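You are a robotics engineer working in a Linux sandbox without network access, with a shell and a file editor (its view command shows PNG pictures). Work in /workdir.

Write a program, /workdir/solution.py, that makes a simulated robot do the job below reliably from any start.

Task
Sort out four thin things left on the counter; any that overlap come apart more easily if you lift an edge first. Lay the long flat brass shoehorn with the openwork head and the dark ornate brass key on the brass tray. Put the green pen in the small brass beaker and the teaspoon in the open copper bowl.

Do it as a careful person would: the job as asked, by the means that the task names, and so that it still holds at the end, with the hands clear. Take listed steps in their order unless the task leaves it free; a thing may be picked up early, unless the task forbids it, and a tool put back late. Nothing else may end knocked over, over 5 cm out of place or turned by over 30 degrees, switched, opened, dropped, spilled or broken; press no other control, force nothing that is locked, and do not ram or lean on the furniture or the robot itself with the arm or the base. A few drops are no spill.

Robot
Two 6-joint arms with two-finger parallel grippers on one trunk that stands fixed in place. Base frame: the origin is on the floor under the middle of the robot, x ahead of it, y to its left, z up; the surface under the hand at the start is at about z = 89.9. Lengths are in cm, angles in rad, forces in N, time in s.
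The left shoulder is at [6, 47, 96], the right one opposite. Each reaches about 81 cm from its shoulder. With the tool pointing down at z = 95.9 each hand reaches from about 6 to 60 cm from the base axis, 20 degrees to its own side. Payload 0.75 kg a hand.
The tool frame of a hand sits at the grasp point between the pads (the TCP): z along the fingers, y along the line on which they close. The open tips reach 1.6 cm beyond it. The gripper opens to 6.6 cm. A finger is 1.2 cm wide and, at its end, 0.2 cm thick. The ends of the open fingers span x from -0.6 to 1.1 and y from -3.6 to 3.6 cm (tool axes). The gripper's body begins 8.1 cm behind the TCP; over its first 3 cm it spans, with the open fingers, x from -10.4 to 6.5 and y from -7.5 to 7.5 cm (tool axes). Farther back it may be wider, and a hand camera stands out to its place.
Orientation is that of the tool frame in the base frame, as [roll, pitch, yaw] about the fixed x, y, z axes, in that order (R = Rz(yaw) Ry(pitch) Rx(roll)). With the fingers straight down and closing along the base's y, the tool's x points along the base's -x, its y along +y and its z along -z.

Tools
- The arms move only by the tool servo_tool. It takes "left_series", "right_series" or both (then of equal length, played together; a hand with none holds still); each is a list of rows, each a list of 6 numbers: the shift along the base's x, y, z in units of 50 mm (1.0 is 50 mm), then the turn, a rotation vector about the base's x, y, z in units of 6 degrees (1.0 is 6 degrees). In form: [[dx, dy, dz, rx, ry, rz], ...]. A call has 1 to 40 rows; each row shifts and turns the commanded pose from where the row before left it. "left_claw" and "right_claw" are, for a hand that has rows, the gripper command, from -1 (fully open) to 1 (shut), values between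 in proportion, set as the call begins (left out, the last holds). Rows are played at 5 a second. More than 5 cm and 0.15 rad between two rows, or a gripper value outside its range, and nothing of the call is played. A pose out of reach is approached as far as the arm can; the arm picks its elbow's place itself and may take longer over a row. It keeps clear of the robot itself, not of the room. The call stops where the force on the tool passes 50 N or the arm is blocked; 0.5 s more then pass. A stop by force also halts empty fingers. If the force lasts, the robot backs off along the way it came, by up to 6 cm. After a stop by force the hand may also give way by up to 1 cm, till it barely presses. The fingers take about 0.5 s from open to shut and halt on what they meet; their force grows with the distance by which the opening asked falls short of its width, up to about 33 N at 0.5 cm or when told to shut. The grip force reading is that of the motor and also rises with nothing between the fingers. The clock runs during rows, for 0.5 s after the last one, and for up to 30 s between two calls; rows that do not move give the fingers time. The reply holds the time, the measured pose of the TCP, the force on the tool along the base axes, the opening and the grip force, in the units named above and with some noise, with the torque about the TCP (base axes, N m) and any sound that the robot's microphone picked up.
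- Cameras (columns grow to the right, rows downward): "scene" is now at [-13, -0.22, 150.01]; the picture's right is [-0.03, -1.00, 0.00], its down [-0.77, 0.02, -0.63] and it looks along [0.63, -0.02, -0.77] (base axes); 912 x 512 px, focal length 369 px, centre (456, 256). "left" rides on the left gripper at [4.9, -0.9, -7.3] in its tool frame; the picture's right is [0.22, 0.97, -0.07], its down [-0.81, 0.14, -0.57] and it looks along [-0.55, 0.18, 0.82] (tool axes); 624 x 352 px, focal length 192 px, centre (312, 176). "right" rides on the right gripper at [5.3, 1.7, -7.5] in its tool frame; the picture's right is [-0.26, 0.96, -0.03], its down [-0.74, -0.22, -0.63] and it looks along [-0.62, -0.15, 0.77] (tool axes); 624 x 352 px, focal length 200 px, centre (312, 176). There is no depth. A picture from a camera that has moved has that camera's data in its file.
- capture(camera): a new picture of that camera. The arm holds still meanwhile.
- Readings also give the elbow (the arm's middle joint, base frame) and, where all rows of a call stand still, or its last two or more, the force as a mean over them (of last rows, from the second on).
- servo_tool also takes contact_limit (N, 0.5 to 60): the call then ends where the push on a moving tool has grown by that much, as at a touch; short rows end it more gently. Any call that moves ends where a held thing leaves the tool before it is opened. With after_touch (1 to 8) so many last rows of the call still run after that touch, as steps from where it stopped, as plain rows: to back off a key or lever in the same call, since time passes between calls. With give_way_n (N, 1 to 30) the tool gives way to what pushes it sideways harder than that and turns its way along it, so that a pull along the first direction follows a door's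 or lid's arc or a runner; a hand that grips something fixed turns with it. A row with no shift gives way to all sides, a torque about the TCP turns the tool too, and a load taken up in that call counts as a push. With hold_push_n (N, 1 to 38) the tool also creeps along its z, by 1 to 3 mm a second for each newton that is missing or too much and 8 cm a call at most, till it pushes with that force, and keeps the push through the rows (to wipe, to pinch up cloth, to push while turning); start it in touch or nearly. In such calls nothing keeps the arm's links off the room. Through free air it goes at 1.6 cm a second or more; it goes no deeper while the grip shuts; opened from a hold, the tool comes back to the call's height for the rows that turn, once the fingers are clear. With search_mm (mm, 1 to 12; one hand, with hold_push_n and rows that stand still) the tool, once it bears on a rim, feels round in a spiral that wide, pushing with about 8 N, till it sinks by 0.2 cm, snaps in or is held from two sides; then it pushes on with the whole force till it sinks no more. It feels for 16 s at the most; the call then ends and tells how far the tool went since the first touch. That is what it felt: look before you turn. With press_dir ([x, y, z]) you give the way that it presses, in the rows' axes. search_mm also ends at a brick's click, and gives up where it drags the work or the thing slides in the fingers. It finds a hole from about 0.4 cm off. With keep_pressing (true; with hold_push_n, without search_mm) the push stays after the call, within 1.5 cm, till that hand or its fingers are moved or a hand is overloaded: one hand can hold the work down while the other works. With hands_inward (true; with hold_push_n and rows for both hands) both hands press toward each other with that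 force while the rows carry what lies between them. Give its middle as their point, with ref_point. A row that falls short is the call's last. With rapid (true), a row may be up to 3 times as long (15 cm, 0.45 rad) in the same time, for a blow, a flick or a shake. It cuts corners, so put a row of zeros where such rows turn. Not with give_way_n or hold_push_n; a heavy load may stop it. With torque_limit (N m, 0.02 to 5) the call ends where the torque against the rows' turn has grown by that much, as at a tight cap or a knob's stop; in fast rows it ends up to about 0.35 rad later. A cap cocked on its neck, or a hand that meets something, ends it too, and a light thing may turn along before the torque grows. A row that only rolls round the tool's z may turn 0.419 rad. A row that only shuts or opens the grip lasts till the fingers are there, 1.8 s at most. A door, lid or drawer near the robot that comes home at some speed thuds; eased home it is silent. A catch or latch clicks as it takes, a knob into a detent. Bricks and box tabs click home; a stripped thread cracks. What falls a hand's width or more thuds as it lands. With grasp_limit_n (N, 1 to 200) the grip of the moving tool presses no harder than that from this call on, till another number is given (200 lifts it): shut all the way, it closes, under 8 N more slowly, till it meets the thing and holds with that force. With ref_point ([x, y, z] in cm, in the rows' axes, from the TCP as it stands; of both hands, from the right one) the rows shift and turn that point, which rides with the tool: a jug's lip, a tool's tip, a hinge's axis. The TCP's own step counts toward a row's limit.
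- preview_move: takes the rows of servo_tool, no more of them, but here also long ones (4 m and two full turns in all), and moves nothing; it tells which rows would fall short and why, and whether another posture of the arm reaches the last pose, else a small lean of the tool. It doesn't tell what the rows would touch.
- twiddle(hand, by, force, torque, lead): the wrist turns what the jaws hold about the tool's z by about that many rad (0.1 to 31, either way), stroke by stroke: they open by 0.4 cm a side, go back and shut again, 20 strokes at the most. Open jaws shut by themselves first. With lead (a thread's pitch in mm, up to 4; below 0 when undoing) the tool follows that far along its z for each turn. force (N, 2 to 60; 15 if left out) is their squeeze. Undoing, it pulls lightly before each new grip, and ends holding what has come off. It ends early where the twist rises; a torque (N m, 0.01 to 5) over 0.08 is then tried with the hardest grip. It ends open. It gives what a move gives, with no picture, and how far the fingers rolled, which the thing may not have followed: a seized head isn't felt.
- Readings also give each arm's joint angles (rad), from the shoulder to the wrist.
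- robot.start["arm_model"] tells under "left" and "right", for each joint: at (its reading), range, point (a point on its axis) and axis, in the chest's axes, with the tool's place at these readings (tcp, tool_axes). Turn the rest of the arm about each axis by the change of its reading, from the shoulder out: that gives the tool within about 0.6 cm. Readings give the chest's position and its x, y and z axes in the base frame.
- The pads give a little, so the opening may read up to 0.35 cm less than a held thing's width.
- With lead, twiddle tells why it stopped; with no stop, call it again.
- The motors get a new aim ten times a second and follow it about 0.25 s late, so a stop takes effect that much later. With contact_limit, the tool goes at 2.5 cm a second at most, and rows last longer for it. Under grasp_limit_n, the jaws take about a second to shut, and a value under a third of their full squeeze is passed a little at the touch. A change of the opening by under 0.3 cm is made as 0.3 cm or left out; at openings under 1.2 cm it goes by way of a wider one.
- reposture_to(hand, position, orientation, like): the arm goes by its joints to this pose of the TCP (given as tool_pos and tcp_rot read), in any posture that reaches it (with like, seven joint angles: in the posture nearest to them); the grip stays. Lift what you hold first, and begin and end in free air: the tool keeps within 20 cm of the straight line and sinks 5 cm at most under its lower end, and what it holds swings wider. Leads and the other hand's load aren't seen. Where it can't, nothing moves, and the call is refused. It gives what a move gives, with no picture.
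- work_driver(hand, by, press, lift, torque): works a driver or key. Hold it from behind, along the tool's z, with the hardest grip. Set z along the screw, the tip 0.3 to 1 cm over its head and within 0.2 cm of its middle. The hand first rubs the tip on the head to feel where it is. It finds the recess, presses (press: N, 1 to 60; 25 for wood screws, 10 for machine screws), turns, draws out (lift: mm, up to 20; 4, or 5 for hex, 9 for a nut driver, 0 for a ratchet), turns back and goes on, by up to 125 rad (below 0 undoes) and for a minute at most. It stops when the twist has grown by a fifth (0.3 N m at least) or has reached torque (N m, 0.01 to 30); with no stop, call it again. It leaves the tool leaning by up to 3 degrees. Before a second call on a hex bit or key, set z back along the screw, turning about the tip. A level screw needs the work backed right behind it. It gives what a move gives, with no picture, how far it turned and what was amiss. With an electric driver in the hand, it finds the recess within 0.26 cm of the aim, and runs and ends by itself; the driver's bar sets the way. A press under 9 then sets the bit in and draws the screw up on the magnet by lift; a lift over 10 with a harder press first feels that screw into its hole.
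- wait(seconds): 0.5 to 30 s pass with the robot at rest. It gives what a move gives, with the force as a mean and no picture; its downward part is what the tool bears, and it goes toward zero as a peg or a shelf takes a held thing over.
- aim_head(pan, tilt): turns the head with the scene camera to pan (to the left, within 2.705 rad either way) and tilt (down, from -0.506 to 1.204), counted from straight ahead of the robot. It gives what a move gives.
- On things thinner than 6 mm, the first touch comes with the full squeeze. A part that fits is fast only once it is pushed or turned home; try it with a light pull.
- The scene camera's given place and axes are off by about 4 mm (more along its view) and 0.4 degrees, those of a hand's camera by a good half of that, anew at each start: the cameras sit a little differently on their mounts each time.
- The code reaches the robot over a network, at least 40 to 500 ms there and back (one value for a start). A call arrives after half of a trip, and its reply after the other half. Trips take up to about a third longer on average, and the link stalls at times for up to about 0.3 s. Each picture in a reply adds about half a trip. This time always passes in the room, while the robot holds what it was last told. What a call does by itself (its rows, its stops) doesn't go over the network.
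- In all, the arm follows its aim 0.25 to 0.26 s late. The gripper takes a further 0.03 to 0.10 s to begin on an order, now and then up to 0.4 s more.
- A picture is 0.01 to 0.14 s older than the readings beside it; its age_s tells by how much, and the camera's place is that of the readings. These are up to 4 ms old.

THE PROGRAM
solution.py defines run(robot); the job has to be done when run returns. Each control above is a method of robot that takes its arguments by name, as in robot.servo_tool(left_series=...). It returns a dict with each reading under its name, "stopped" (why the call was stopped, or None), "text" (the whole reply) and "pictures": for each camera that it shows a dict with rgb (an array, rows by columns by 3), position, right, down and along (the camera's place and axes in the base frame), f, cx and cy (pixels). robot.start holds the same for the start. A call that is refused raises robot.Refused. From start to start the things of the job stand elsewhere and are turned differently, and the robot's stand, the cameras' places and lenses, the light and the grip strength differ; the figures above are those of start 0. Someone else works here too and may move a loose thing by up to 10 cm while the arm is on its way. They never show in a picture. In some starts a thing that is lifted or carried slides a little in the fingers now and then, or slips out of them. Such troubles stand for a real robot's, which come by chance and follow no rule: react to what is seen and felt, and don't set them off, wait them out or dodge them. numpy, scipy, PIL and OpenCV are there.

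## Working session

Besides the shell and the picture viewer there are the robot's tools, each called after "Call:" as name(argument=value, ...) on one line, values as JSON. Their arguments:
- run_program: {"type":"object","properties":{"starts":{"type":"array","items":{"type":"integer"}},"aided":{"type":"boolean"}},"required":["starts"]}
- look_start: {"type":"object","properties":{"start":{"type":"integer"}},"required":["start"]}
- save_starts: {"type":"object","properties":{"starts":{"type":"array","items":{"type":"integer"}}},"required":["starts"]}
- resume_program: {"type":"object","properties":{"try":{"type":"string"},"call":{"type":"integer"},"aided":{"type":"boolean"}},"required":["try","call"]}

Start 0 reads:
time: 0.0
left_tool_pos: [29.97, 47.02, 115.73]
left_tcp_rot: [-3.14, -0.009, -3.142]
left_wrist_force: [0.8, 0.1, -0.5]
left_torque: [-0.02, 0.0, -0.04]
left_gripper_width: 6.6
left_grasp_force: 0.0
left_joint angles: [-0.002, -0.337, 0.0, 1.588, 0.002, 1.901, -0.003]
left_elbow: [1.73, 47.01, 126.31]
right_tool_pos: [28.78, -20.72, 116.06]
right_tcp_rot: [-3.133, -0.008, -3.14]
right_wrist_force: [0.3, 0.4, 0.8]
right_torque: [0.01, -0.01, 0.02]
right_gripper_width: 6.6
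right_grasp_force: 0.0
right_joint angles: [0.857, 0.03, 0.0, 1.194, 0.002, 1.932, 0.853]
right_elbow: [10.51, -41.8, 125.8]
chest position: [-0.02, 0.01, 95.99]
chest axes: [[1.0, 0.0, 0.0], [0.0, 1.0, 0.0], [0.0, 0.0, 1.0]]
head pan, tilt: [-0.028, 0.887]
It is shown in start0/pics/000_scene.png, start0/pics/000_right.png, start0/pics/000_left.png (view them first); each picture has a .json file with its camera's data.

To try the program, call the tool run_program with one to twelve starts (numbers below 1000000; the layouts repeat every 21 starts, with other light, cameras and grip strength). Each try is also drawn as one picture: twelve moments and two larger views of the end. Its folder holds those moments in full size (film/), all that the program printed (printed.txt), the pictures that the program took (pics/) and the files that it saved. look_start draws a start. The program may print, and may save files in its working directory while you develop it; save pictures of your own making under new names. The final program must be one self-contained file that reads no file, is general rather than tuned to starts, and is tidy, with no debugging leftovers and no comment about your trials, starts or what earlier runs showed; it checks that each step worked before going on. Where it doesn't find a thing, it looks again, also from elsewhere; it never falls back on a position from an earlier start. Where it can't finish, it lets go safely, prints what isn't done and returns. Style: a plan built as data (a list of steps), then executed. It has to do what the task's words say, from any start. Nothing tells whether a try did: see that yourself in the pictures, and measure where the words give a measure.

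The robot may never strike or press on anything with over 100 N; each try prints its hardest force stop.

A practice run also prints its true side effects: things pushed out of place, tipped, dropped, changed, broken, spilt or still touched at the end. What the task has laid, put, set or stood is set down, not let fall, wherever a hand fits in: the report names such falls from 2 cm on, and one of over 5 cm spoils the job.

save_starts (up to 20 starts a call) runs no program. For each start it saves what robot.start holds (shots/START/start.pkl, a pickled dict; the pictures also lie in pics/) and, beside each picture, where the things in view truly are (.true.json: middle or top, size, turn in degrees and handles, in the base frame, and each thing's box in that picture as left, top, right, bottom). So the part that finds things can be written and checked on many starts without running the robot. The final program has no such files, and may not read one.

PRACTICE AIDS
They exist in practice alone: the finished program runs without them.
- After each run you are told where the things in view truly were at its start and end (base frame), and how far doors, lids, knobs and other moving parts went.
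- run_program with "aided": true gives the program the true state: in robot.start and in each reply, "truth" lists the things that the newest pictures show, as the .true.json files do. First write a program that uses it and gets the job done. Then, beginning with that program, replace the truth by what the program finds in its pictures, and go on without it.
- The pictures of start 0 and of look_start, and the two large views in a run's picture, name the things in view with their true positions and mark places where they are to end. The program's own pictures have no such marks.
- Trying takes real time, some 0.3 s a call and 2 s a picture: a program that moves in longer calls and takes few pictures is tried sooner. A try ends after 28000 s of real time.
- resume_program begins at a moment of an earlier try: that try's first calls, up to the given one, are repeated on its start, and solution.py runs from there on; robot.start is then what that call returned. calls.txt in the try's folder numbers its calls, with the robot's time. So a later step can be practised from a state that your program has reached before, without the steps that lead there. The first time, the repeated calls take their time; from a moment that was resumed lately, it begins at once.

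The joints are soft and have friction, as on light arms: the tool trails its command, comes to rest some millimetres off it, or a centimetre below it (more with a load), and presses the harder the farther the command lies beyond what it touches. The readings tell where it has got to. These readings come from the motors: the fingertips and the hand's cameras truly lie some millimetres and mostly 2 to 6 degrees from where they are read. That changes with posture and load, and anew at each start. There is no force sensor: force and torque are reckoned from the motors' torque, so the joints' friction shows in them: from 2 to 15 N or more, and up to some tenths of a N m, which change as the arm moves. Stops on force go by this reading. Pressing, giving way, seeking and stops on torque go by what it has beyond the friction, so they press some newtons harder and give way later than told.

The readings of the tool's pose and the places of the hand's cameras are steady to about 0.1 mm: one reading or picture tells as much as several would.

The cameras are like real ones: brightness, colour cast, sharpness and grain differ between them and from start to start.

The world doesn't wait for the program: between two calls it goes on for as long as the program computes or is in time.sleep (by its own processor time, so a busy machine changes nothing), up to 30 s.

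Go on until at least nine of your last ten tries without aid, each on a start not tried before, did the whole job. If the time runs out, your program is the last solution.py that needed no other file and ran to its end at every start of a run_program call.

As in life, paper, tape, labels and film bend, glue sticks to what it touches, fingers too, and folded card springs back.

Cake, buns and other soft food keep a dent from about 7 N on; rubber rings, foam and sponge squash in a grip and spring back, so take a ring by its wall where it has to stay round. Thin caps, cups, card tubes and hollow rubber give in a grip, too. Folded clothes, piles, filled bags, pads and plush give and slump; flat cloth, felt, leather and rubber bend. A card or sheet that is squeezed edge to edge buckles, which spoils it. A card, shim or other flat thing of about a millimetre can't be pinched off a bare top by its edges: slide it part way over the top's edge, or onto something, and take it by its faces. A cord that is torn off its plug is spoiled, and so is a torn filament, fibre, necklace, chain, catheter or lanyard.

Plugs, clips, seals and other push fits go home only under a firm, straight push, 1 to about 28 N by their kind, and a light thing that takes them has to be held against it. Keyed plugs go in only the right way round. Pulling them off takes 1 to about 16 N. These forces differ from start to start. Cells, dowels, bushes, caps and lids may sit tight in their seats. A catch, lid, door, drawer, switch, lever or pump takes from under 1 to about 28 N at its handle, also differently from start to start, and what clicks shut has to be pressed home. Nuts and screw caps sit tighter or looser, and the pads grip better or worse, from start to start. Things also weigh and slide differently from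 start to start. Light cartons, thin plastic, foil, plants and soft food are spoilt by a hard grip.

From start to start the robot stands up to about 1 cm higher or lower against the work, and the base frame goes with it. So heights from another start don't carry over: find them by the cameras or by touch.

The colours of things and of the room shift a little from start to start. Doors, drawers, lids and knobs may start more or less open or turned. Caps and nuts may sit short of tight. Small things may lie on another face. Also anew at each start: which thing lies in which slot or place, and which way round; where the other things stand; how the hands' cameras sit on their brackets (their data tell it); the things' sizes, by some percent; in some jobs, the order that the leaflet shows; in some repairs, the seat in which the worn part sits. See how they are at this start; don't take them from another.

```bash
cd /workdir; ls -laR . | head -50; cat start0/pics/*.json; nproc; free -g; python3 -c "import cv2, numpy, scipy; print(cv2.__version__, numpy.__version__, scipy.__version__)"; pip list 2>/dev/null
```

```text
.:
total 16
drwxr-xr-x  4 agent agent 4096 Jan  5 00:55 .
drwxr-xr-x 22 root  root  4096 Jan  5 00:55 ..
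drwxr-xr-x  2 agent agent 4096 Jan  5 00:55 pics
drwxr-xr-x  3 agent agent 4096 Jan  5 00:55 start0

./pics:
total 8
drwxr-xr-x 2 agent agent 4096 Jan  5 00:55 .
drwxr-xr-x 4 agent agent 4096 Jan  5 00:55 ..

./start0:
total 12
drwxr-xr-x 3 agent agent 4096 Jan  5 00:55 .
drwxr-xr-x 4 agent agent 4096 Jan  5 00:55 ..
drwxr-xr-x 2 agent agent 4096 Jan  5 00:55 pics

./start0/pics:
total 1392
drwxr-xr-x 2 agent agent   4096 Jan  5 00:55 .
drwxr-xr-x 3 agent agent   4096 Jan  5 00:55 ..
-rw-r--r-- 1 agent agent    193 Jan  1  1970 000_left.json
-rw-r--r-- 1 agent agent 347680 Jan  1  1970 000_left.png
-rw-r--r-- 1 agent agent    197 Jan  1  1970 000_right.json
-rw-r--r-- 1 agent agent 275519 Jan  1  1970 000_right.png
-rw-r--r-- 1 agent agent    197 Jan  1  1970 000_scene.json
-rw-r--r-- 1 agent agent 777080 Jan  1  1970 000_scene.png
{"position": [25.09, 46.17, 123.02], "right": [-0.215, 0.9739, 0.0723], "down": [0.8138, 0.1376, 0.5648], "along": [0.54, 0.1802, -0.8221], "f": 192.1, "cx": 312.0, "cy": 176.0, "age_s": 0.098}{"position": [23.5, -18.98, 123.57], "right": [0.2614, 0.9651, 0.0154], "down": [0.7485, -0.2127, 0.6281], "along": [0.6095, -0.1528, -0.7779], "f": 200.4, "cx": 312.0, "cy": 176.0, "age_s": 0.076}{"position": [-13.0, -0.22, 150.01], "right": [-0.0279, -0.9996, 0.0], "down": [-0.7746, 0.0216, -0.6321], "along": [0.6318, -0.0176, -0.7749], "f": 369.0, "cx": 456.0, "cy": 256.0, "age_s": 0.073}2
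               total        used        free      shared  buff/cache   available
Mem:               3           0           3           0           0           3
Swap:              0           0           0
4.12.0 2.3.5 1.16.1
```

View /workdir/start0/pics/000_scene.png

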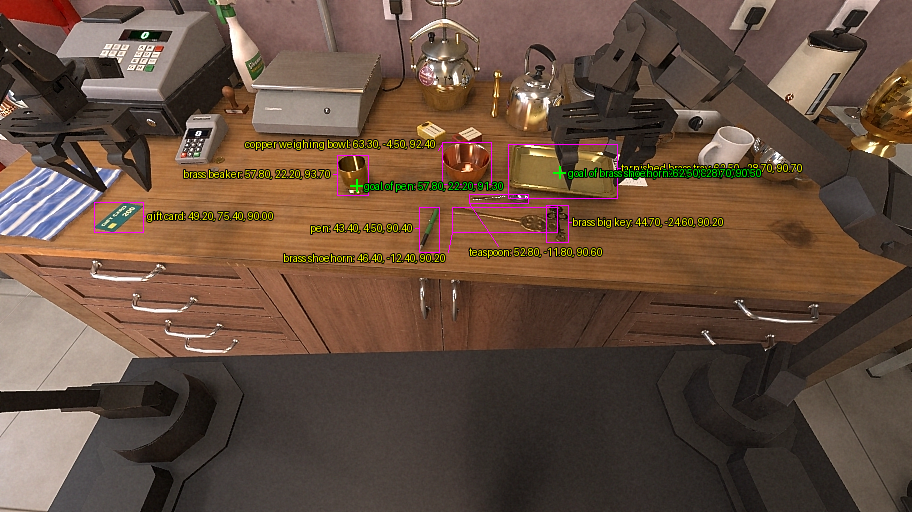

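View /workdir/start0/pics/000_right.png

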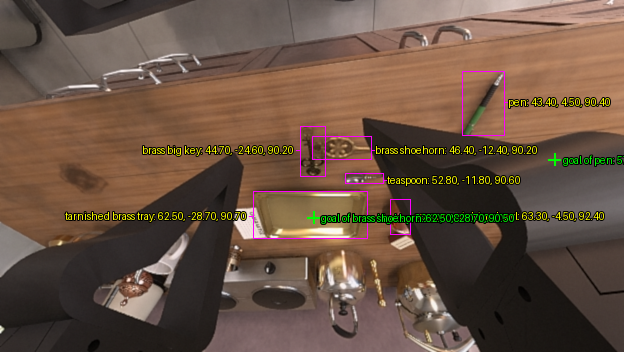

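View /workdir/start0/pics/000_left.png

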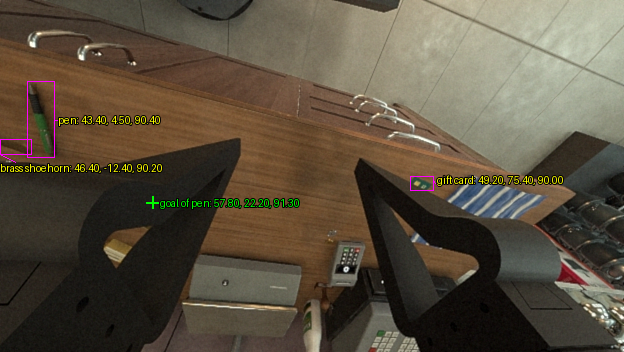

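Call:
save_starts(starts=[0,1,2,3,4,5,6,7,8,9,10,11,12,13,14,15,16,17,18,19])

```text
shots/0: start.pkl, pics/000_scene.true.json, pics/000_right.true.json, pics/000_left.true.json
shots/1: start.pkl, pics/000_scene.true.json, pics/000_right.true.json, pics/000_left.true.json
shots/2: start.pkl, pics/000_scene.true.json, pics/000_right.true.json, pics/000_left.true.json
shots/3: start.pkl, pics/000_scene.true.json, pics/000_right.true.json, pics/000_left.true.json
shots/4: start.pkl, pics/000_scene.true.json, pics/000_right.true.json, pics/000_left.true.json
shots/5: start.pkl, pics/000_scene.true.json, pics/000_right.true.json, pics/000_left.true.json
shots/6: start.pkl, pics/000_scene.true.json, pics/000_right.true.json, pics/000_left.true.json
shots/7: start.pkl, pics/000_scene.true.json, pics/000_right.true.json, pics/000_left.true.json
shots/8: start.pkl, pics/000_scene.true.json, pics/000_right.true.json, pics/000_left.true.json
shots/9: start.pkl, pics/000_scene.true.json, pics/000_right.true.json, pics/000_left.true.json
shots/10: start.pkl, pics/000_scene.true.json, pics/000_right.true.json, pics/000_left.true.json
shots/11: start.pkl, pics/000_scene.true.json, pics/000_right.true.json, pics/000_left.true.json
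shots/12: start.pkl, pics/000_scene.true.json, pics/000_right.true.json, pics/000_left.true.json
shots/13: start.pkl, pics/000_scene.true.json, pics/000_right.true.json, pics/000_left.true.json
shots/14: start.pkl, pics/000_scene.true.json, pics/000_right.true.json, pics/000_left.true.json
shots/15: start.pkl, pics/000_scene.true.json, pics/000_right.true.json, pics/000_left.true.json
shots/16: start.pkl, pics/000_scene.true.json, pics/000_right.true.json, pics/000_left.true.json
shots/17: start.pkl, pics/000_scene.true.json, pics/000_right.true.json, pics/000_left.true.json
shots/18: start.pkl, pics/000_scene.true.json, pics/000_right.true.json, pics/000_left.true.json
shots/19: start.pkl, pics/000_scene.true.json, pics/000_right.true.json, pics/000_left.true.json
```

```bash
cd /workdir; ls -R shots | head -40; cat shots/0/pics/*scene*.true.json
```

```text
shots:
0
1
10
11
12
13
14
15
16
17
18
19
2
3
4
5
6
7
8
9

shots/0:
pics
start.pkl

shots/0/pics:
000_left.json
000_left.png
000_left.true.json
000_right.json
000_right.png
000_right.true.json
000_scene.json
000_scene.png
000_scene.true.json

shots/1:
pics
start.pkl
{"time_s": 0.0, "things": [{"name": "brass big key", "centre": [44.7, -24.6, 90.2], "size": [5.1, 0.6, 11.6], "yaw": -96.0, "tilt": 89, "foot_top_z": [89.8, 90.5], "box": [546, 205, 568, 242]}, {"name": "tarnished brass tray", "centre": [62.5, -28.7, 90.7], "size": [26.0, 18.0, 1.5], "yaw": -101.0, "tilt": 0, "foot_top_z": [89.9, 91.4], "box": [508, 144, 617, 198]}, {"name": "teaspoon", "centre": [52.8, -11.8, 90.6], "size": [14.0, 2.9, 1.4], "yaw": -96.0, "tilt": 0, "foot_top_z": [89.9, 91.3], "handles": [[53.0, -9.9, 90.6]], "box": [469, 194, 528, 203]}, {"name": "copper weighing bowl", "centre": [63.3, -4.5, 92.4], "size": [12.0, 11.4, 5.0], "yaw": -6.0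, "tilt": 0, "foot_top_z": [89.9, 94.9], "box": [442, 142, 491, 184]}, {"name": "brass shoehorn", "centre": [46.4, -12.4, 90.2], "size": [5.0, 0.7, 24.0], "yaw": -16.0, "tilt": 89, "foot_top_z": [89.6, 90.8], "box": [452, 207, 557, 232]}, {"name": "pen", "centre": [43.4, 4.5, 90.4], "size": [14.2, 1.2, 1.0], "yaw": 163.0, "tilt": 0, "foot_top_z": [89.9, 90.9], "box": [419, 207, 439, 252]}, {"name": "brass beaker", "centre": [57.8, 22.2, 93.7], "size": [6.6, 6.6, 7.5], "yaw": -98.0, "tilt": 0, "foot_top_z": [89.9, 97.4], "box": [337, 155, 368, 195]}, {"name": "gift card", "centre": [49.2, 75.4, 90.0], "size": [8.6, 5.4, 0.1], "yaw": -16.0, "tilt": 0, "foot_top_z": [89.9, 90.0], "box": [94, 202, 143, 232]}]}
```

```bash
cd /workdir; python3 -c "
import json,pickle
for s in range(20):
    t=json.load(open(f'shots/{s}/pics/000_scene.true.json'))
    print('---',s)
    for x in sorted(t['things'],key=lambda x:x['name']): print('  ',x['name'],x['centre'],x['size'],x['yaw'],x['tilt'],x['foot_top_z'],x.get('handles',''))
d=pickle.load(open('shots/0/start.pkl','rb'))
for k,v in d.items():
    if k!='pictures': print(k,repr(v))
print({k:{a:(b if a!='rgb' else b.shape) for a,b in v.items()} for k,v in d['pictures'].items()})
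"
```

```text
--- 0
   brass beaker [57.8, 22.2, 93.7] [6.6, 6.6, 7.5] -98.0 0 [89.9, 97.4] 
   brass big key [44.7, -24.6, 90.2] [5.1, 0.6, 11.6] -96.0 89 [89.8, 90.5] 
   brass shoehorn [46.4, -12.4, 90.2] [5.0, 0.7, 24.0] -16.0 89 [89.6, 90.8] 
   copper weighing bowl [63.3, -4.5, 92.4] [12.0, 11.4, 5.0] -6.0 0 [89.9, 94.9] 
   gift card [49.2, 75.4, 90.0] [8.6, 5.4, 0.1] -16.0 0 [89.9, 90.0] 
   pen [43.4, 4.5, 90.4] [14.2, 1.2, 1.0] 163.0 0 [89.9, 90.9] 
   tarnished brass tray [62.5, -28.7, 90.7] [26.0, 18.0, 1.5] -101.0 0 [89.9, 91.4] 
   teaspoon [52.8, -11.8, 90.6] [14.0, 2.9, 1.4] -96.0 0 [89.9, 91.3] [[53.0, -9.9, 90.6]]
--- 1
   brass beaker [58.8, 22.2, 93.2] [6.6, 6.6, 7.5] 84.0 0 [89.5, 97.0] 
   brass big key [49.1, -23.4, 89.7] [5.1, 0.6, 11.6] -83.0 89 [89.3, 90.1] 
   brass shoehorn [48.2, -11.1, 89.7] [5.0, 0.7, 24.0] -3.0 89 [89.1, 90.3] 
   copper weighing bowl [64.8, 2.1, 92.0] [12.0, 11.4, 5.0] 83.0 0 [89.5, 94.5] 
   pen [34.4, 16.5, 90.0] [14.2, 1.2, 1.0] -87.0 0 [89.5, 90.5] 
   tarnished brass tray [67.7, -24.6, 90.2] [26.0, 18.0, 1.5] -85.0 0 [89.5, 91.0] 
   teaspoon [54.2, -9.2, 90.2] [14.0, 2.9, 1.4] -83.0 0 [89.5, 90.9] [[54.0, -7.3, 90.1]]
--- 2
   brass beaker [58.0, 21.9, 93.7] [6.6, 6.6, 7.5] 89.0 0 [90.0, 97.5] 
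   brass big key [44.0, -12.4, 90.2] [5.1, 0.6, 11.6] -85.0 89 [89.8, 90.6] 
   brass shoehorn [43.4, -0.1, 90.2] [5.0, 0.7, 24.0] -5.0 89 [89.6, 90.8] 
   copper weighing bowl [56.5, 10.4, 92.5] [12.0, 11.4, 5.0] -80.0 0 [90.0, 95.0] 
   pen [37.0, 25.6, 90.5] [14.2, 1.2, 1.0] -71.0 0 [90.0, 91.0] 
   tarnished brass tray [61.0, -12.7, 90.7] [26.0, 18.0, 1.5] -97.0 0 [90.0, 91.5] 
   teaspoon [49.6, 1.6, 90.7] [14.0, 2.9, 1.4] -85.0 0 [90.0, 91.4] [[49.4, 3.5, 90.6]]
--- 3
   brass beaker [50.4, 19.3, 94.0] [6.6, 6.6, 7.5] -9.0 0 [90.2, 97.7] 
   brass big key [41.5, -16.3, 90.5] [5.1, 0.6, 11.6] -91.0 89 [90.1, 90.8] 
   brass shoehorn [42.2, -4.0, 90.5] [5.0, 0.7, 24.0] -11.0 89 [89.9, 91.1] 
   coin [55.8, 69.9, 90.3] [2.4, 2.4, 0.2] -91.0 0 [90.2, 90.4] 
   copper weighing bowl [60.2, 2.9, 92.7] [12.0, 11.4, 5.0] -29.0 0 [90.2, 95.2] 
   pen [33.6, 2.2, 90.7] [14.2, 1.2, 1.0] -119.0 0 [90.2, 91.2] 
   tarnished brass tray [59.7, -17.6, 91.0] [26.0, 18.0, 1.5] -95.0 0 [90.2, 91.7] 
   teaspoon [48.5, -2.9, 90.9] [14.0, 2.9, 1.4] -91.0 0 [90.2, 91.6] [[48.5, -1.0, 90.9]]
--- 4
   brass beaker [54.0, 28.2, 94.0] [6.6, 6.6, 7.5] 165.0 0 [90.2, 97.7] 
   brass big key [42.9, -20.0, 90.5] [5.1, 0.6, 11.6] -89.0 89 [90.1, 90.9] 
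   brass shoehorn [43.1, -7.7, 90.5] [5.0, 0.7, 24.0] -9.0 89 [89.9, 91.1] 
   copper weighing bowl [59.2, 4.2, 92.7] [12.0, 11.4, 5.0] 7.0 0 [90.2, 95.2] 
   pen [28.9, 0.7, 90.7] [14.2, 1.2, 1.0] -83.0 0 [90.2, 91.3] 
   tarnished brass tray [61.6, -21.5, 91.0] [26.0, 18.0, 1.5] -89.0 0 [90.2, 91.7] 
   teaspoon [49.3, -6.3, 91.0] [14.0, 2.9, 1.4] -89.0 0 [90.2, 91.7] [[49.2, -4.4, 90.9]]
--- 5
   brass beaker [62.7, 13.2, 94.7] [6.6, 6.6, 7.5] -13.0 0 [90.9, 98.4] 
   brass big key [46.0, -18.8, 91.2] [5.1, 0.6, 11.6] -86.0 89 [90.8, 91.5] 
   brass shoehorn [45.6, -6.5, 91.2] [5.0, 0.7, 24.0] -6.0 89 [90.6, 91.8] 
   coin [52.2, 68.3, 91.0] [2.4, 2.4, 0.2] 94.0 180 [90.9, 91.1] 
   coin [56.2, 69.1, 91.0] [2.4, 2.4, 0.2] 94.0 180 [90.9, 91.1] 
   copper weighing bowl [59.7, 1.1, 93.4] [12.0, 11.4, 5.0] -80.0 0 [90.9, 95.9] 
   gift card [33.2, 80.5, 91.0] [8.6, 5.4, 0.1] -6.0 0 [90.9, 91.0] 
   pen [40.7, 9.4, 91.4] [14.2, 1.2, 1.0] 53.0 0 [90.9, 91.9] 
   tarnished brass tray [64.8, -19.5, 91.7] [26.0, 18.0, 1.5] -86.0 0 [90.9, 92.4] 
   teaspoon [51.7, -4.9, 91.6] [14.0, 2.9, 1.4] -86.0 0 [90.9, 92.3] [[51.6, -3.0, 91.6]]
--- 6
   brass beaker [56.1, 18.8, 93.9] [6.6, 6.6, 7.5] 72.0 0 [90.2, 97.7] 
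   brass big key [44.9, -18.5, 90.4] [5.1, 0.6, 11.6] -86.0 89 [90.0, 90.8] 
   brass shoehorn [44.5, -6.2, 90.5] [5.0, 0.7, 24.0] -6.0 89 [89.9, 91.1] 
   copper weighing bowl [60.1, 5.8, 92.7] [12.0, 11.4, 5.0] -133.0 0 [90.2, 95.2] 
   pen [33.5, 20.5, 90.7] [14.2, 1.2, 1.0] 128.0 0 [90.2, 91.2] 
   tarnished brass tray [62.6, -17.8, 90.9] [26.0, 18.0, 1.5] -97.0 0 [90.2, 91.7] 
   teaspoon [50.6, -4.5, 90.9] [14.0, 2.9, 1.4] -86.0 0 [90.2, 91.6] [[50.5, -2.6, 90.9]]
--- 7
   brass beaker [61.2, 24.3, 93.7] [6.6, 6.6, 7.5] -168.0 0 [90.0, 97.5] 
   brass big key [44.7, -10.7, 90.2] [5.1, 0.6, 11.6] -86.0 89 [89.8, 90.6] 
   brass shoehorn [44.2, 1.6, 90.2] [5.0, 0.7, 24.0] -6.0 89 [89.6, 90.8] 
   copper weighing bowl [63.7, 9.6, 92.5] [12.0, 11.4, 5.0] 115.0 0 [90.0, 95.0] 
   pen [34.5, 17.0, 90.5] [14.2, 1.2, 1.0] 16.0 0 [90.0, 91.0] 
   tarnished brass tray [61.6, -11.7, 90.7] [26.0, 18.0, 1.5] -96.0 0 [90.0, 91.5] 
   teaspoon [50.4, 3.3, 90.7] [14.0, 2.9, 1.4] -86.0 0 [90.0, 91.4] [[50.2, 5.2, 90.6]]
--- 8
   brass beaker [66.3, 6.1, 94.2] [6.6, 6.6, 7.5] 121.0 0 [90.4, 97.9] 
   brass big key [48.7, -27.6, 90.7] [5.1, 0.6, 11.6] -83.0 89 [90.3, 91.0] 
   brass shoehorn [47.8, -15.3, 90.7] [5.0, 0.7, 24.0] -3.0 89 [90.1, 91.3] Traceback (most recent call last):
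  File "<string>", line 6, in <module>
    for x in sorted(t['things'],key=lambda x:x['name']): print('  ',x['name'],x['centre'],x['size'],x['yaw'],x['tilt'],x['foot_top_z'],x.get('handles',''))
                                                                                          ~^^^^^^^^
KeyError: 'size'
```

```bash
cd /workdir; mkdir -p tmp; python3 -c "
import cv2,numpy as np
for k in range(4):
    ims=[]
    for s in range(k*6,min(20,k*6+6)):
        im=cv2.imread(f'shots/{s}/pics/000_scene.png')[60:320,220:720]
        im=cv2.resize(im,None,fx=1.9,fy=1.9,interpolation=cv2.INTER_CUBIC)
        cv2.putText(im,str(s),(5,25),0,1,(0,255,255),2)
        ims.append(im)
    while len(ims)<6: ims.append(ims[0]*0)
    cv2.imwrite(f'tmp/m{k}.png',np.vstack([np.hstack(ims[i:i+2]) for i in (0,2,4)]))
"
```

```text
(no output)
```

```bash
cd /workdir; python3 -c "
import json,pickle
for s in range(8,20):
    t=json.load(open(f'shots/{s}/pics/000_scene.true.json'))
    print('---',s)
    for x in sorted(t['things'],key=lambda x:x['name']): print('  ',x['name'],x.get('centre'),x.get('yaw'),x.get('tilt'),x.get('foot_top_z'), x if 'size' not in x else '')
d=pickle.load(open('shots/0/start.pkl','rb'))
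for k,v in d.items():
    if k not in('pictures','text'): print(k,repr(v))
print({k:{a:(b if a!='rgb' else b.shape) for a,b in v.items()} for k,v in d['pictures'].items()})
"
```

```text
--- 8
   brass beaker [66.3, 6.1, 94.2] 121.0 0 [90.4, 97.9] 
   brass big key [48.7, -27.6, 90.7] -83.0 89 [90.3, 91.0] 
   brass shoehorn [47.8, -15.3, 90.7] -3.0 89 [90.1, 91.3] 
   card reader cancel key [52.9, 68.1, 92.9] None None None {'name': 'card reader cancel key', 'centre': [52.9, 68.1, 92.9], 'handles': [[52.8, 68.1, 93.0]], 'moves': 'slides', 'axis': [0.18, 0.05, -0.98], 'now': -0.0, 'shut_open': [0.0, 0.2], 'box': [121, 280, 130, 287]}
   card reader enter key [53.7, 64.9, 92.9] None None None {'name': 'card reader enter key', 'centre': [53.7, 64.9, 92.9], 'handles': [[53.7, 64.9, 93.0]], 'moves': 'slides', 'axis': [0.18, 0.05, -0.98], 'now': -0.0, 'shut_open': [0.0, 0.2], 'box': [139, 277, 147, 284]}
   card reader five key [56.4, 67.3, 93.5] None None None {'name': 'card reader five key', 'centre': [56.4, 67.3, 93.5], 'handles': [[56.4, 67.3, 93.7]], 'moves': 'slides', 'axis': [0.18, 0.05, -0.98], 'now': -0.0, 'shut_open': [0.0, 0.2], 'box': [133, 268, 141, 274]}
   coin [51.3, 59.8, 90.5] -83.0 0 [90.4, 90.6] 
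   coin [55.3, 60.7, 90.5] -83.0 180 [90.4, 90.6] 
   copper weighing bowl [60.2, -4.5, 92.9] -86.0 0 [90.4, 95.4] 
   gift card [31.9, 71.1, 90.5] -3.0 0 [90.4, 90.5] 
   pen [33.5, -6.0, 90.9] 84.0 0 [90.4, 91.4] 
   tarnished brass tray [67.5, -27.4, 91.2] -83.0 0 [90.4, 91.9] 
   teaspoon [53.9, -13.4, 91.1] -83.0 0 [90.4, 91.8] 
--- 9
   brass beaker [65.8, 23.7, 92.8] -153.0 0 [89.0, 96.5] 
   brass big key [43.6, -6.5, 89.3] -95.0 89 [88.9, 89.6] 
   brass shoehorn [45.1, 5.7, 89.3] -15.0 89 [88.7, 89.9] 
   copper weighing bowl [59.1, 13.4, 91.5] -79.0 0 [89.0, 94.0] 
   mug [62.9, -49.2, 93.8] 105.0 0 [89.0, 98.5] 
   pen [36.6, 25.5, 89.5] 82.0 0 [89.0, 90.0] 
   steel teapot [60.7, -64.1, 94.5] 25.0 0 [89.0, 100.0] 
   steel teapot lid [60.7, -64.1, 100.3] 25.0 0 [98.6, 102.0] 
   tarnished brass tray [62.1, -10.0, 89.8] -95.0 0 [89.0, 90.5] 
   teaspoon [51.5, 6.4, 89.7] -95.0 0 [89.0, 90.4] 
   top right unit drawer [49.0, -56.1, 76.9] None None None {'name': 'top right unit drawer', 'centre': [49.0, -56.1, 76.9], 'handles': [[24.4, -54.1, 78.7]], 'moves': 'slides', 'axis': [-1.0, 0.08, 0.0], 'now': 0.0, 'shut_open': [0.0, 47.5], 'box': [537, 302, 810, 329]}
--- 10
   brass beaker [57.3, 25.2, 93.9] 54.0 0 [90.1, 97.6] 
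   brass big key [38.2, -15.1, 90.4] -91.0 89 [90.0, 90.8] 
   brass shoehorn [38.9, -2.8, 90.4] -11.0 89 [89.8, 91.0] 
   copper weighing bowl [57.3, 3.4, 92.6] 59.0 0 [90.1, 95.1] 
   pen [33.7, 25.6, 90.6] -140.0 0 [90.1, 91.1] 
   tarnished brass tray [56.8, -17.5, 90.9] -91.0 0 [90.1, 91.6] 
   teaspoon [45.2, -1.7, 90.8] -91.0 0 [90.1, 91.6] 
--- 11
   brass beaker [62.5, 15.2, 94.5] 168.0 0 [90.7, 98.2] 
   brass big key [46.2, -16.9, 91.0] -84.0 89 [90.6, 91.4] 
   brass shoehorn [45.3, -4.7, 91.0] -4.0 89 [90.4, 91.6] 
   card reader cancel key [50.6, 78.7, 93.2] None None None {'name': 'card reader cancel key', 'centre': [50.6, 78.7, 93.2], 'handles': [[50.6, 78.7, 93.4]], 'moves': 'slides', 'axis': [0.18, 0.05, -0.98], 'now': -0.0, 'shut_open': [0.0, 0.2], 'box': [0, 367, 8, 374]}
   card reader enter key [51.5, 75.6, 93.2] None None None {'name': 'card reader enter key', 'centre': [51.5, 75.6, 93.2], 'handles': [[51.4, 75.5, 93.4]], 'moves': 'slides', 'axis': [0.18, 0.05, -0.98], 'now': -0.0, 'shut_open': [0.0, 0.2], 'box': [18, 361, 30, 369]}
   coin [49.1, 70.4, 90.9] -84.0 0 [90.7, 91.0] 
   coin [53.0, 71.4, 90.9] -84.0 180 [90.7, 91.0] 
   copper weighing bowl [58.6, 5.3, 93.2] -88.0 0 [90.7, 95.7] 
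   gift card [29.7, 81.8, 90.8] -4.0 0 [90.7, 90.8] 
   pen [41.5, 14.6, 91.2] 41.0 0 [90.7, 91.8] 
   tarnished brass tray [64.3, -17.6, 91.5] -87.0 0 [90.7, 92.2] 
   teaspoon [51.4, -2.8, 91.5] -84.0 0 [90.7, 92.2] 
--- 12
   brass beaker [54.1, 20.7, 93.8] -72.0 0 [90.1, 97.6] 
   brass big key [41.0, -18.3, 90.3] -90.0 89 [89.9, 90.7] 
   brass shoehorn [41.4, -6.0, 90.3] -10.0 89 [89.7, 90.9] 
   copper weighing bowl [60.0, 4.5, 92.6] -167.0 0 [90.1, 95.1] 
   pen [40.8, 8.5, 90.6] -15.0 0 [90.1, 91.1] 
   tarnished brass tray [59.5, -21.1, 90.8] -90.0 0 [90.1, 91.6] 
   teaspoon [47.7, -4.8, 90.8] -90.0 0 [90.1, 91.5] 
--- 13
   brass beaker [62.8, 21.2, 93.7] -174.0 0 [89.9, 97.4] 
   brass big key [41.1, -13.5, 90.2] -89.0 89 [89.8, 90.5] 
   brass shoehorn [41.4, -1.2, 90.2] -9.0 89 [89.6, 90.8] 
   copper weighing bowl [59.5, 10.7, 92.4] -102.0 0 [89.9, 94.9] 
   pen [38.8, 17.6, 90.4] 100.0 0 [89.9, 90.9] 
   tarnished brass tray [59.2, -15.7, 90.7] -95.0 0 [89.9, 91.4] 
   teaspoon [47.7, 0.0, 90.6] -89.0 0 [89.9, 91.3] 
--- 14
   brass beaker [53.5, 25.5, 93.6] 43.0 0 [89.8, 97.3] 
   brass big key [42.0, -18.8, 90.1] -88.0 89 [89.7, 90.5] 
   brass shoehorn [42.2, -6.5, 90.1] -8.0 89 [89.5, 90.7] 
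   copper weighing bowl [60.5, 5.1, 92.3] 61.0 0 [89.8, 94.8] 
   pen [33.5, 12.5, 90.3] -162.0 0 [89.8, 90.8] 
   tarnished brass tray [60.8, -20.3, 90.6] -88.0 0 [89.8, 91.3] 
   teaspoon [48.4, -5.1, 90.5] -88.0 0 [89.8, 91.3] 
--- 15
   brass beaker [61.1, 21.0, 93.4] 120.0 0 [89.7, 97.2] 
   brass big key [39.2, -18.4, 89.9] -89.0 89 [89.5, 90.3] 
   brass shoehorn [39.6, -6.1, 90.0] -9.0 89 [89.4, 90.6] 
   copper weighing bowl [59.7, 2.3, 92.2] 177.0 0 [89.7, 94.7] 
   pen [37.3, 12.1, 90.2] 145.0 0 [89.7, 90.7] 
   tarnished brass tray [57.9, -20.3, 90.4] -89.0 0 [89.7, 91.2] 
   teaspoon [45.8, -4.9, 90.4] -89.0 0 [89.7, 91.1] 
--- 16
   brass beaker [62.8, 19.6, 94.2] -91.0 0 [90.4, 97.9] 
   brass big key [44.8, -15.1, 90.7] -96.0 89 [90.3, 91.1] 
   brass shoehorn [46.7, -2.9, 90.7] -16.0 89 [90.1, 91.3] 
   copper weighing bowl [61.5, 4.5, 92.9] -98.0 0 [90.4, 95.4] 
   pen [48.6, 19.6, 90.9] -1.0 0 [90.4, 91.4] 
   tarnished brass tray [63.2, -19.2, 91.2] -96.0 0 [90.4, 91.9] 
   teaspoon [53.0, -2.5, 91.1] -96.0 0 [90.4, 91.9] 
--- 17
   brass beaker [62.8, 13.7, 94.5] 144.0 0 [90.8, 98.3] 
   brass big key [42.2, -21.9, 91.0] -87.0 89 [90.6, 91.4] 
   brass shoehorn [42.1, -9.6, 91.0] -7.0 89 [90.4, 91.6] 
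   card reader cancel key [52.3, 73.4, 93.2] None None None {'name': 'card reader cancel key', 'centre': [52.3, 73.4, 93.2], 'handles': [[52.3, 73.4, 93.4]], 'moves': 'slides', 'axis': [0.18, 0.04, -0.98], 'now': -0.0, 'shut_open': [0.0, 0.2], 'box': [26, 321, 37, 329]}
   card reader enter key [53.0, 70.1, 93.2] None None None {'name': 'card reader enter key', 'centre': [53.0, 70.1, 93.2], 'handles': [[52.9, 70.1, 93.4]], 'moves': 'slides', 'axis': [0.18, 0.04, -0.98], 'now': -0.0, 'shut_open': [0.0, 0.2], 'box': [47, 317, 57, 324]}
   coin [50.3, 65.1, 90.9] -87.0 180 [90.8, 91.0] 
   coin [54.2, 65.8, 90.9] -87.0 0 [90.8, 91.0] 
   copper weighing bowl [57.8, 0.1, 93.3] -26.0 0 [90.8, 95.8] 
   gift card [31.6, 77.6, 90.8] -7.0 0 [90.8, 90.9] 
   pen [33.2, 14.1, 91.3] 7.0 0 [90.8, 91.8] 
   tarnished brass tray [60.3, -22.3, 91.5] -92.0 0 [90.8, 92.3] 
   teaspoon [48.3, -8.1, 91.5] -87.0 0 [90.8, 92.2] 
--- 18
   brass beaker [51.2, 11.0, 94.7] -93.0 0 [91.0, 98.5] 
   brass big key [46.3, -26.2, 91.2] -84.0 89 [90.8, 91.6] 
   brass shoehorn [45.4, -14.0, 91.2] -4.0 89 [90.6, 91.8] 
   card reader [58.5, 69.7, 93.6] -76.0 0 [91.0, 96.3] 
   coin [49.4, 61.1, 91.1] -84.0 180 [91.0, 91.2] 
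   coin [53.3, 62.1, 91.1] -84.0 0 [91.0, 91.2] 
   copper weighing bowl [61.7, -3.4, 93.5] 150.0 0 [91.0, 96.0] 
   gift card [30.0, 72.5, 91.0] -4.0 0 [91.0, 91.0] 
   pen [38.1, 6.6, 91.5] 30.0 0 [91.0, 92.0] 
   tarnished brass tray [65.1, -26.2, 91.7] -84.0 0 [91.0, 92.5] 
   teaspoon [51.5, -12.1, 91.7] -84.0 0 [91.0, 92.4] 
--- 19
   brass beaker [62.8, 18.0, 94.2] 34.0 0 [90.4, 97.9] 
   brass big key [51.7, -30.6, 90.7] -84.0 89 [90.3, 91.1] 
   brass shoehorn [50.9, -18.3, 90.7] -4.0 89 [90.1, 91.3] 
   card reader cancel key [56.5, 65.1, 92.9] None None None {'name': 'card reader cancel key', 'centre': [56.5, 65.1, 92.9], 'handles': [[56.4, 65.1, 93.1]], 'moves': 'slides', 'axis': [0.18, 0.05, -0.98], 'now': -0.0, 'shut_open': [0.0, 0.2], 'box': [174, 240, 182, 246]}
   card reader enter key [57.3, 61.9, 92.9] None None None {'name': 'card reader enter key', 'centre': [57.3, 61.9, 92.9], 'handles': [[57.2, 61.9, 93.1]], 'moves': 'slides', 'axis': [0.18, 0.05, -0.98], 'now': -0.0, 'shut_open': [0.0, 0.2], 'box': [190, 238, 198, 244]}
   card reader five key [60.0, 64.3, 93.5] None None None {'name': 'card reader five key', 'centre': [60.0, 64.3, 93.5], 'handles': [[60.0, 64.3, 93.7]], 'moves': 'slides', 'axis': [0.18, 0.05, -0.98], 'now': -0.0, 'shut_open': [0.0, 0.2], 'box': [185, 228, 192, 234]}
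   coin [54.9, 56.7, 90.6] -84.0 0 [90.4, 90.7] 
   coin [58.8, 57.7, 90.6] -84.0 180 [90.4, 90.7] 
   copper weighing bowl [66.2, -7.4, 92.9] -157.0 0 [90.4, 95.4] 
   gift card [35.5, 68.2, 90.5] -4.0 0 [90.4, 90.5] 
   pen [45.5, 3.8, 90.9] 68.0 0 [90.4, 91.5] 
   tarnished brass tray [69.5, -29.3, 91.2] -92.0 0 [90.4, 91.9] 
   teaspoon [57.0, -16.5, 91.2] -84.0 0 [90.4, 91.9] 
stopped None
time 0.0
left_tool_pos [29.97, 47.02, 115.73]
left_tcp_rot [-3.14, -0.009, -3.142]
left_wrist_force [0.8, 0.1, -0.5]
left_torque [-0.02, 0.0, -0.04]
left_gripper_width 6.6
left_grasp_force 0.0
left_joint angles [-0.002, -0.337, 0.0, 1.588, 0.002, 1.901, -0.003]
left_elbow [1.73, 47.01, 126.31]
right_tool_pos [28.78, -20.72, 116.06]
right_tcp_rot [-3.133, -0.008, -3.14]
right_wrist_force [0.3, 0.4, 0.8]
right_torque [0.01, -0.01, 0.02]
right_gripper_width 6.6
right_grasp_force 0.0
right_joint angles [0.857, 0.03, 0.0, 1.194, 0.002, 1.932, 0.853]
right_elbow [10.51, -41.8, 125.8]
chest position [-0.02, 0.01, 95.99]
chest axes [[1.0, 0.0, 0.0], [0.0, 1.0, 0.0], [0.0, 0.0, 1.0]]
head pan, tilt [-0.028, 0.887]
arm_model {'left': {'at': [-0.00192, -0.33755, 0.0, 1.58877, 0.00122, 1.89997, -0.00297], 'range': [[-3.05433, 3.05433], [-1.81514, 1.22173], [0.0, 0.0], [0.03491, 3.10669], [-3.05433, 3.05433], [-1.8326, 2.19911], [-3.05433, 3.05433]], 'point': [[6.0, 47.0, -4.8], [6.0, 47.0, 0.0], [6.0, 47.0, 0.0], [1.68, 46.99, 30.28], [20.67, 47.03, 36.56], [30.16, 47.05, 39.71], [30.06, 47.04, 29.23]], 'axis': [[0.0, 0.0, -1.0], [-0.002, 1.0, 0.0], [0.0, 0.0, 0.0], [-0.002, 1.0, 0.0], [-0.9493, -0.0019, -0.3142], [-0.0016, 1.0, -0.0011], [0.0095, 0.0011, 1.0]], 'slides': [False, False, False, False, False, False, False], 'tcp': [29.98, 47.03, 19.73], 'tool_axes': [[-1.0, 0.0005, 0.0087], [0.0005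, 1.0, -0.0011], [-0.0087, -0.0011, -1.0]]}, 'right': {'at': [0.85643, 0.02897, 0.0, 1.1945, 0.00105, 1.93121, 0.85399], 'range': [[-3.05433, 3.05433], [-1.81514, 1.22173], [0.0, 0.0], [0.03491, 3.10669], [-3.05433, 3.05433], [-1.8326, 2.19911], [-3.05433, 3.05433]], 'point': [[6.0, -47.0, -4.81], [6.0, -47.0, 0.0], [6.0, -47.0, 0.0], [10.47, -41.85, 29.82], [22.79, -27.64, 36.62], [28.95, -20.53, 40.03], [28.85, -20.63, 29.55]], 'axis': [[0.0, 0.0, 1.0], [-0.7555, 0.6551, 0.0], [0.0, 0.0, 0.0], [-0.7555, 0.6551, 0.0], [0.616, 0.7104, 0.3404], [-0.7558, 0.6548, 0.001], [-0.0094, -0.0092, -0.9999]], 'slides': [False, False, False, False, False, False, False], 'tcp': [28.77, -20.72, 20.06], 'tool_axes': [[-1.0, -0.002, 0.0086], [-0.002, 1.0, -0.0092], [-0.0086, -0.0092, -0.9999]]}}
{'scene': {'position': array([-13.  ,  -0.22, 150.01]), 'right': array([-0.0279, -0.9996,  0.    ]), 'down': array([-0.7746,  0.0216, -0.6321]), 'along': array([ 0.6318, -0.0176, -0.7749]), 'f': 369.0, 'cx': 456.0, 'cy': 256.0, 'age_s': 0.073, 'rgb': (512, 912, 3)}, 'right': {'position': array([ 23.5 , -18.98, 123.57]), 'right': array([0.2614, 0.9651, 0.0154]), 'down': array([ 0.7485, -0.2127,  0.6281]), 'along': array([ 0.6095, -0.1528, -0.7779]), 'f': 200.4, 'cx': 312.0, 'cy': 176.0, 'age_s': 0.076, 'rgb': (352, 624, 3)}, 'left': {'position': array([ 25.09,  46.17, 123.02]), 'right': array([-0.215 ,  0.9739,  0.0723]), 'down': array([0.8138, 0.1376, 0.5648]), 'along': array([ 0.54  ,  0.1802, -0.8221]), 'f': 192.1, 'cx': 312.0, 'cy': 176.0, 'age_s': 0.098, 'rgb': (352, 624, 3)}}
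```

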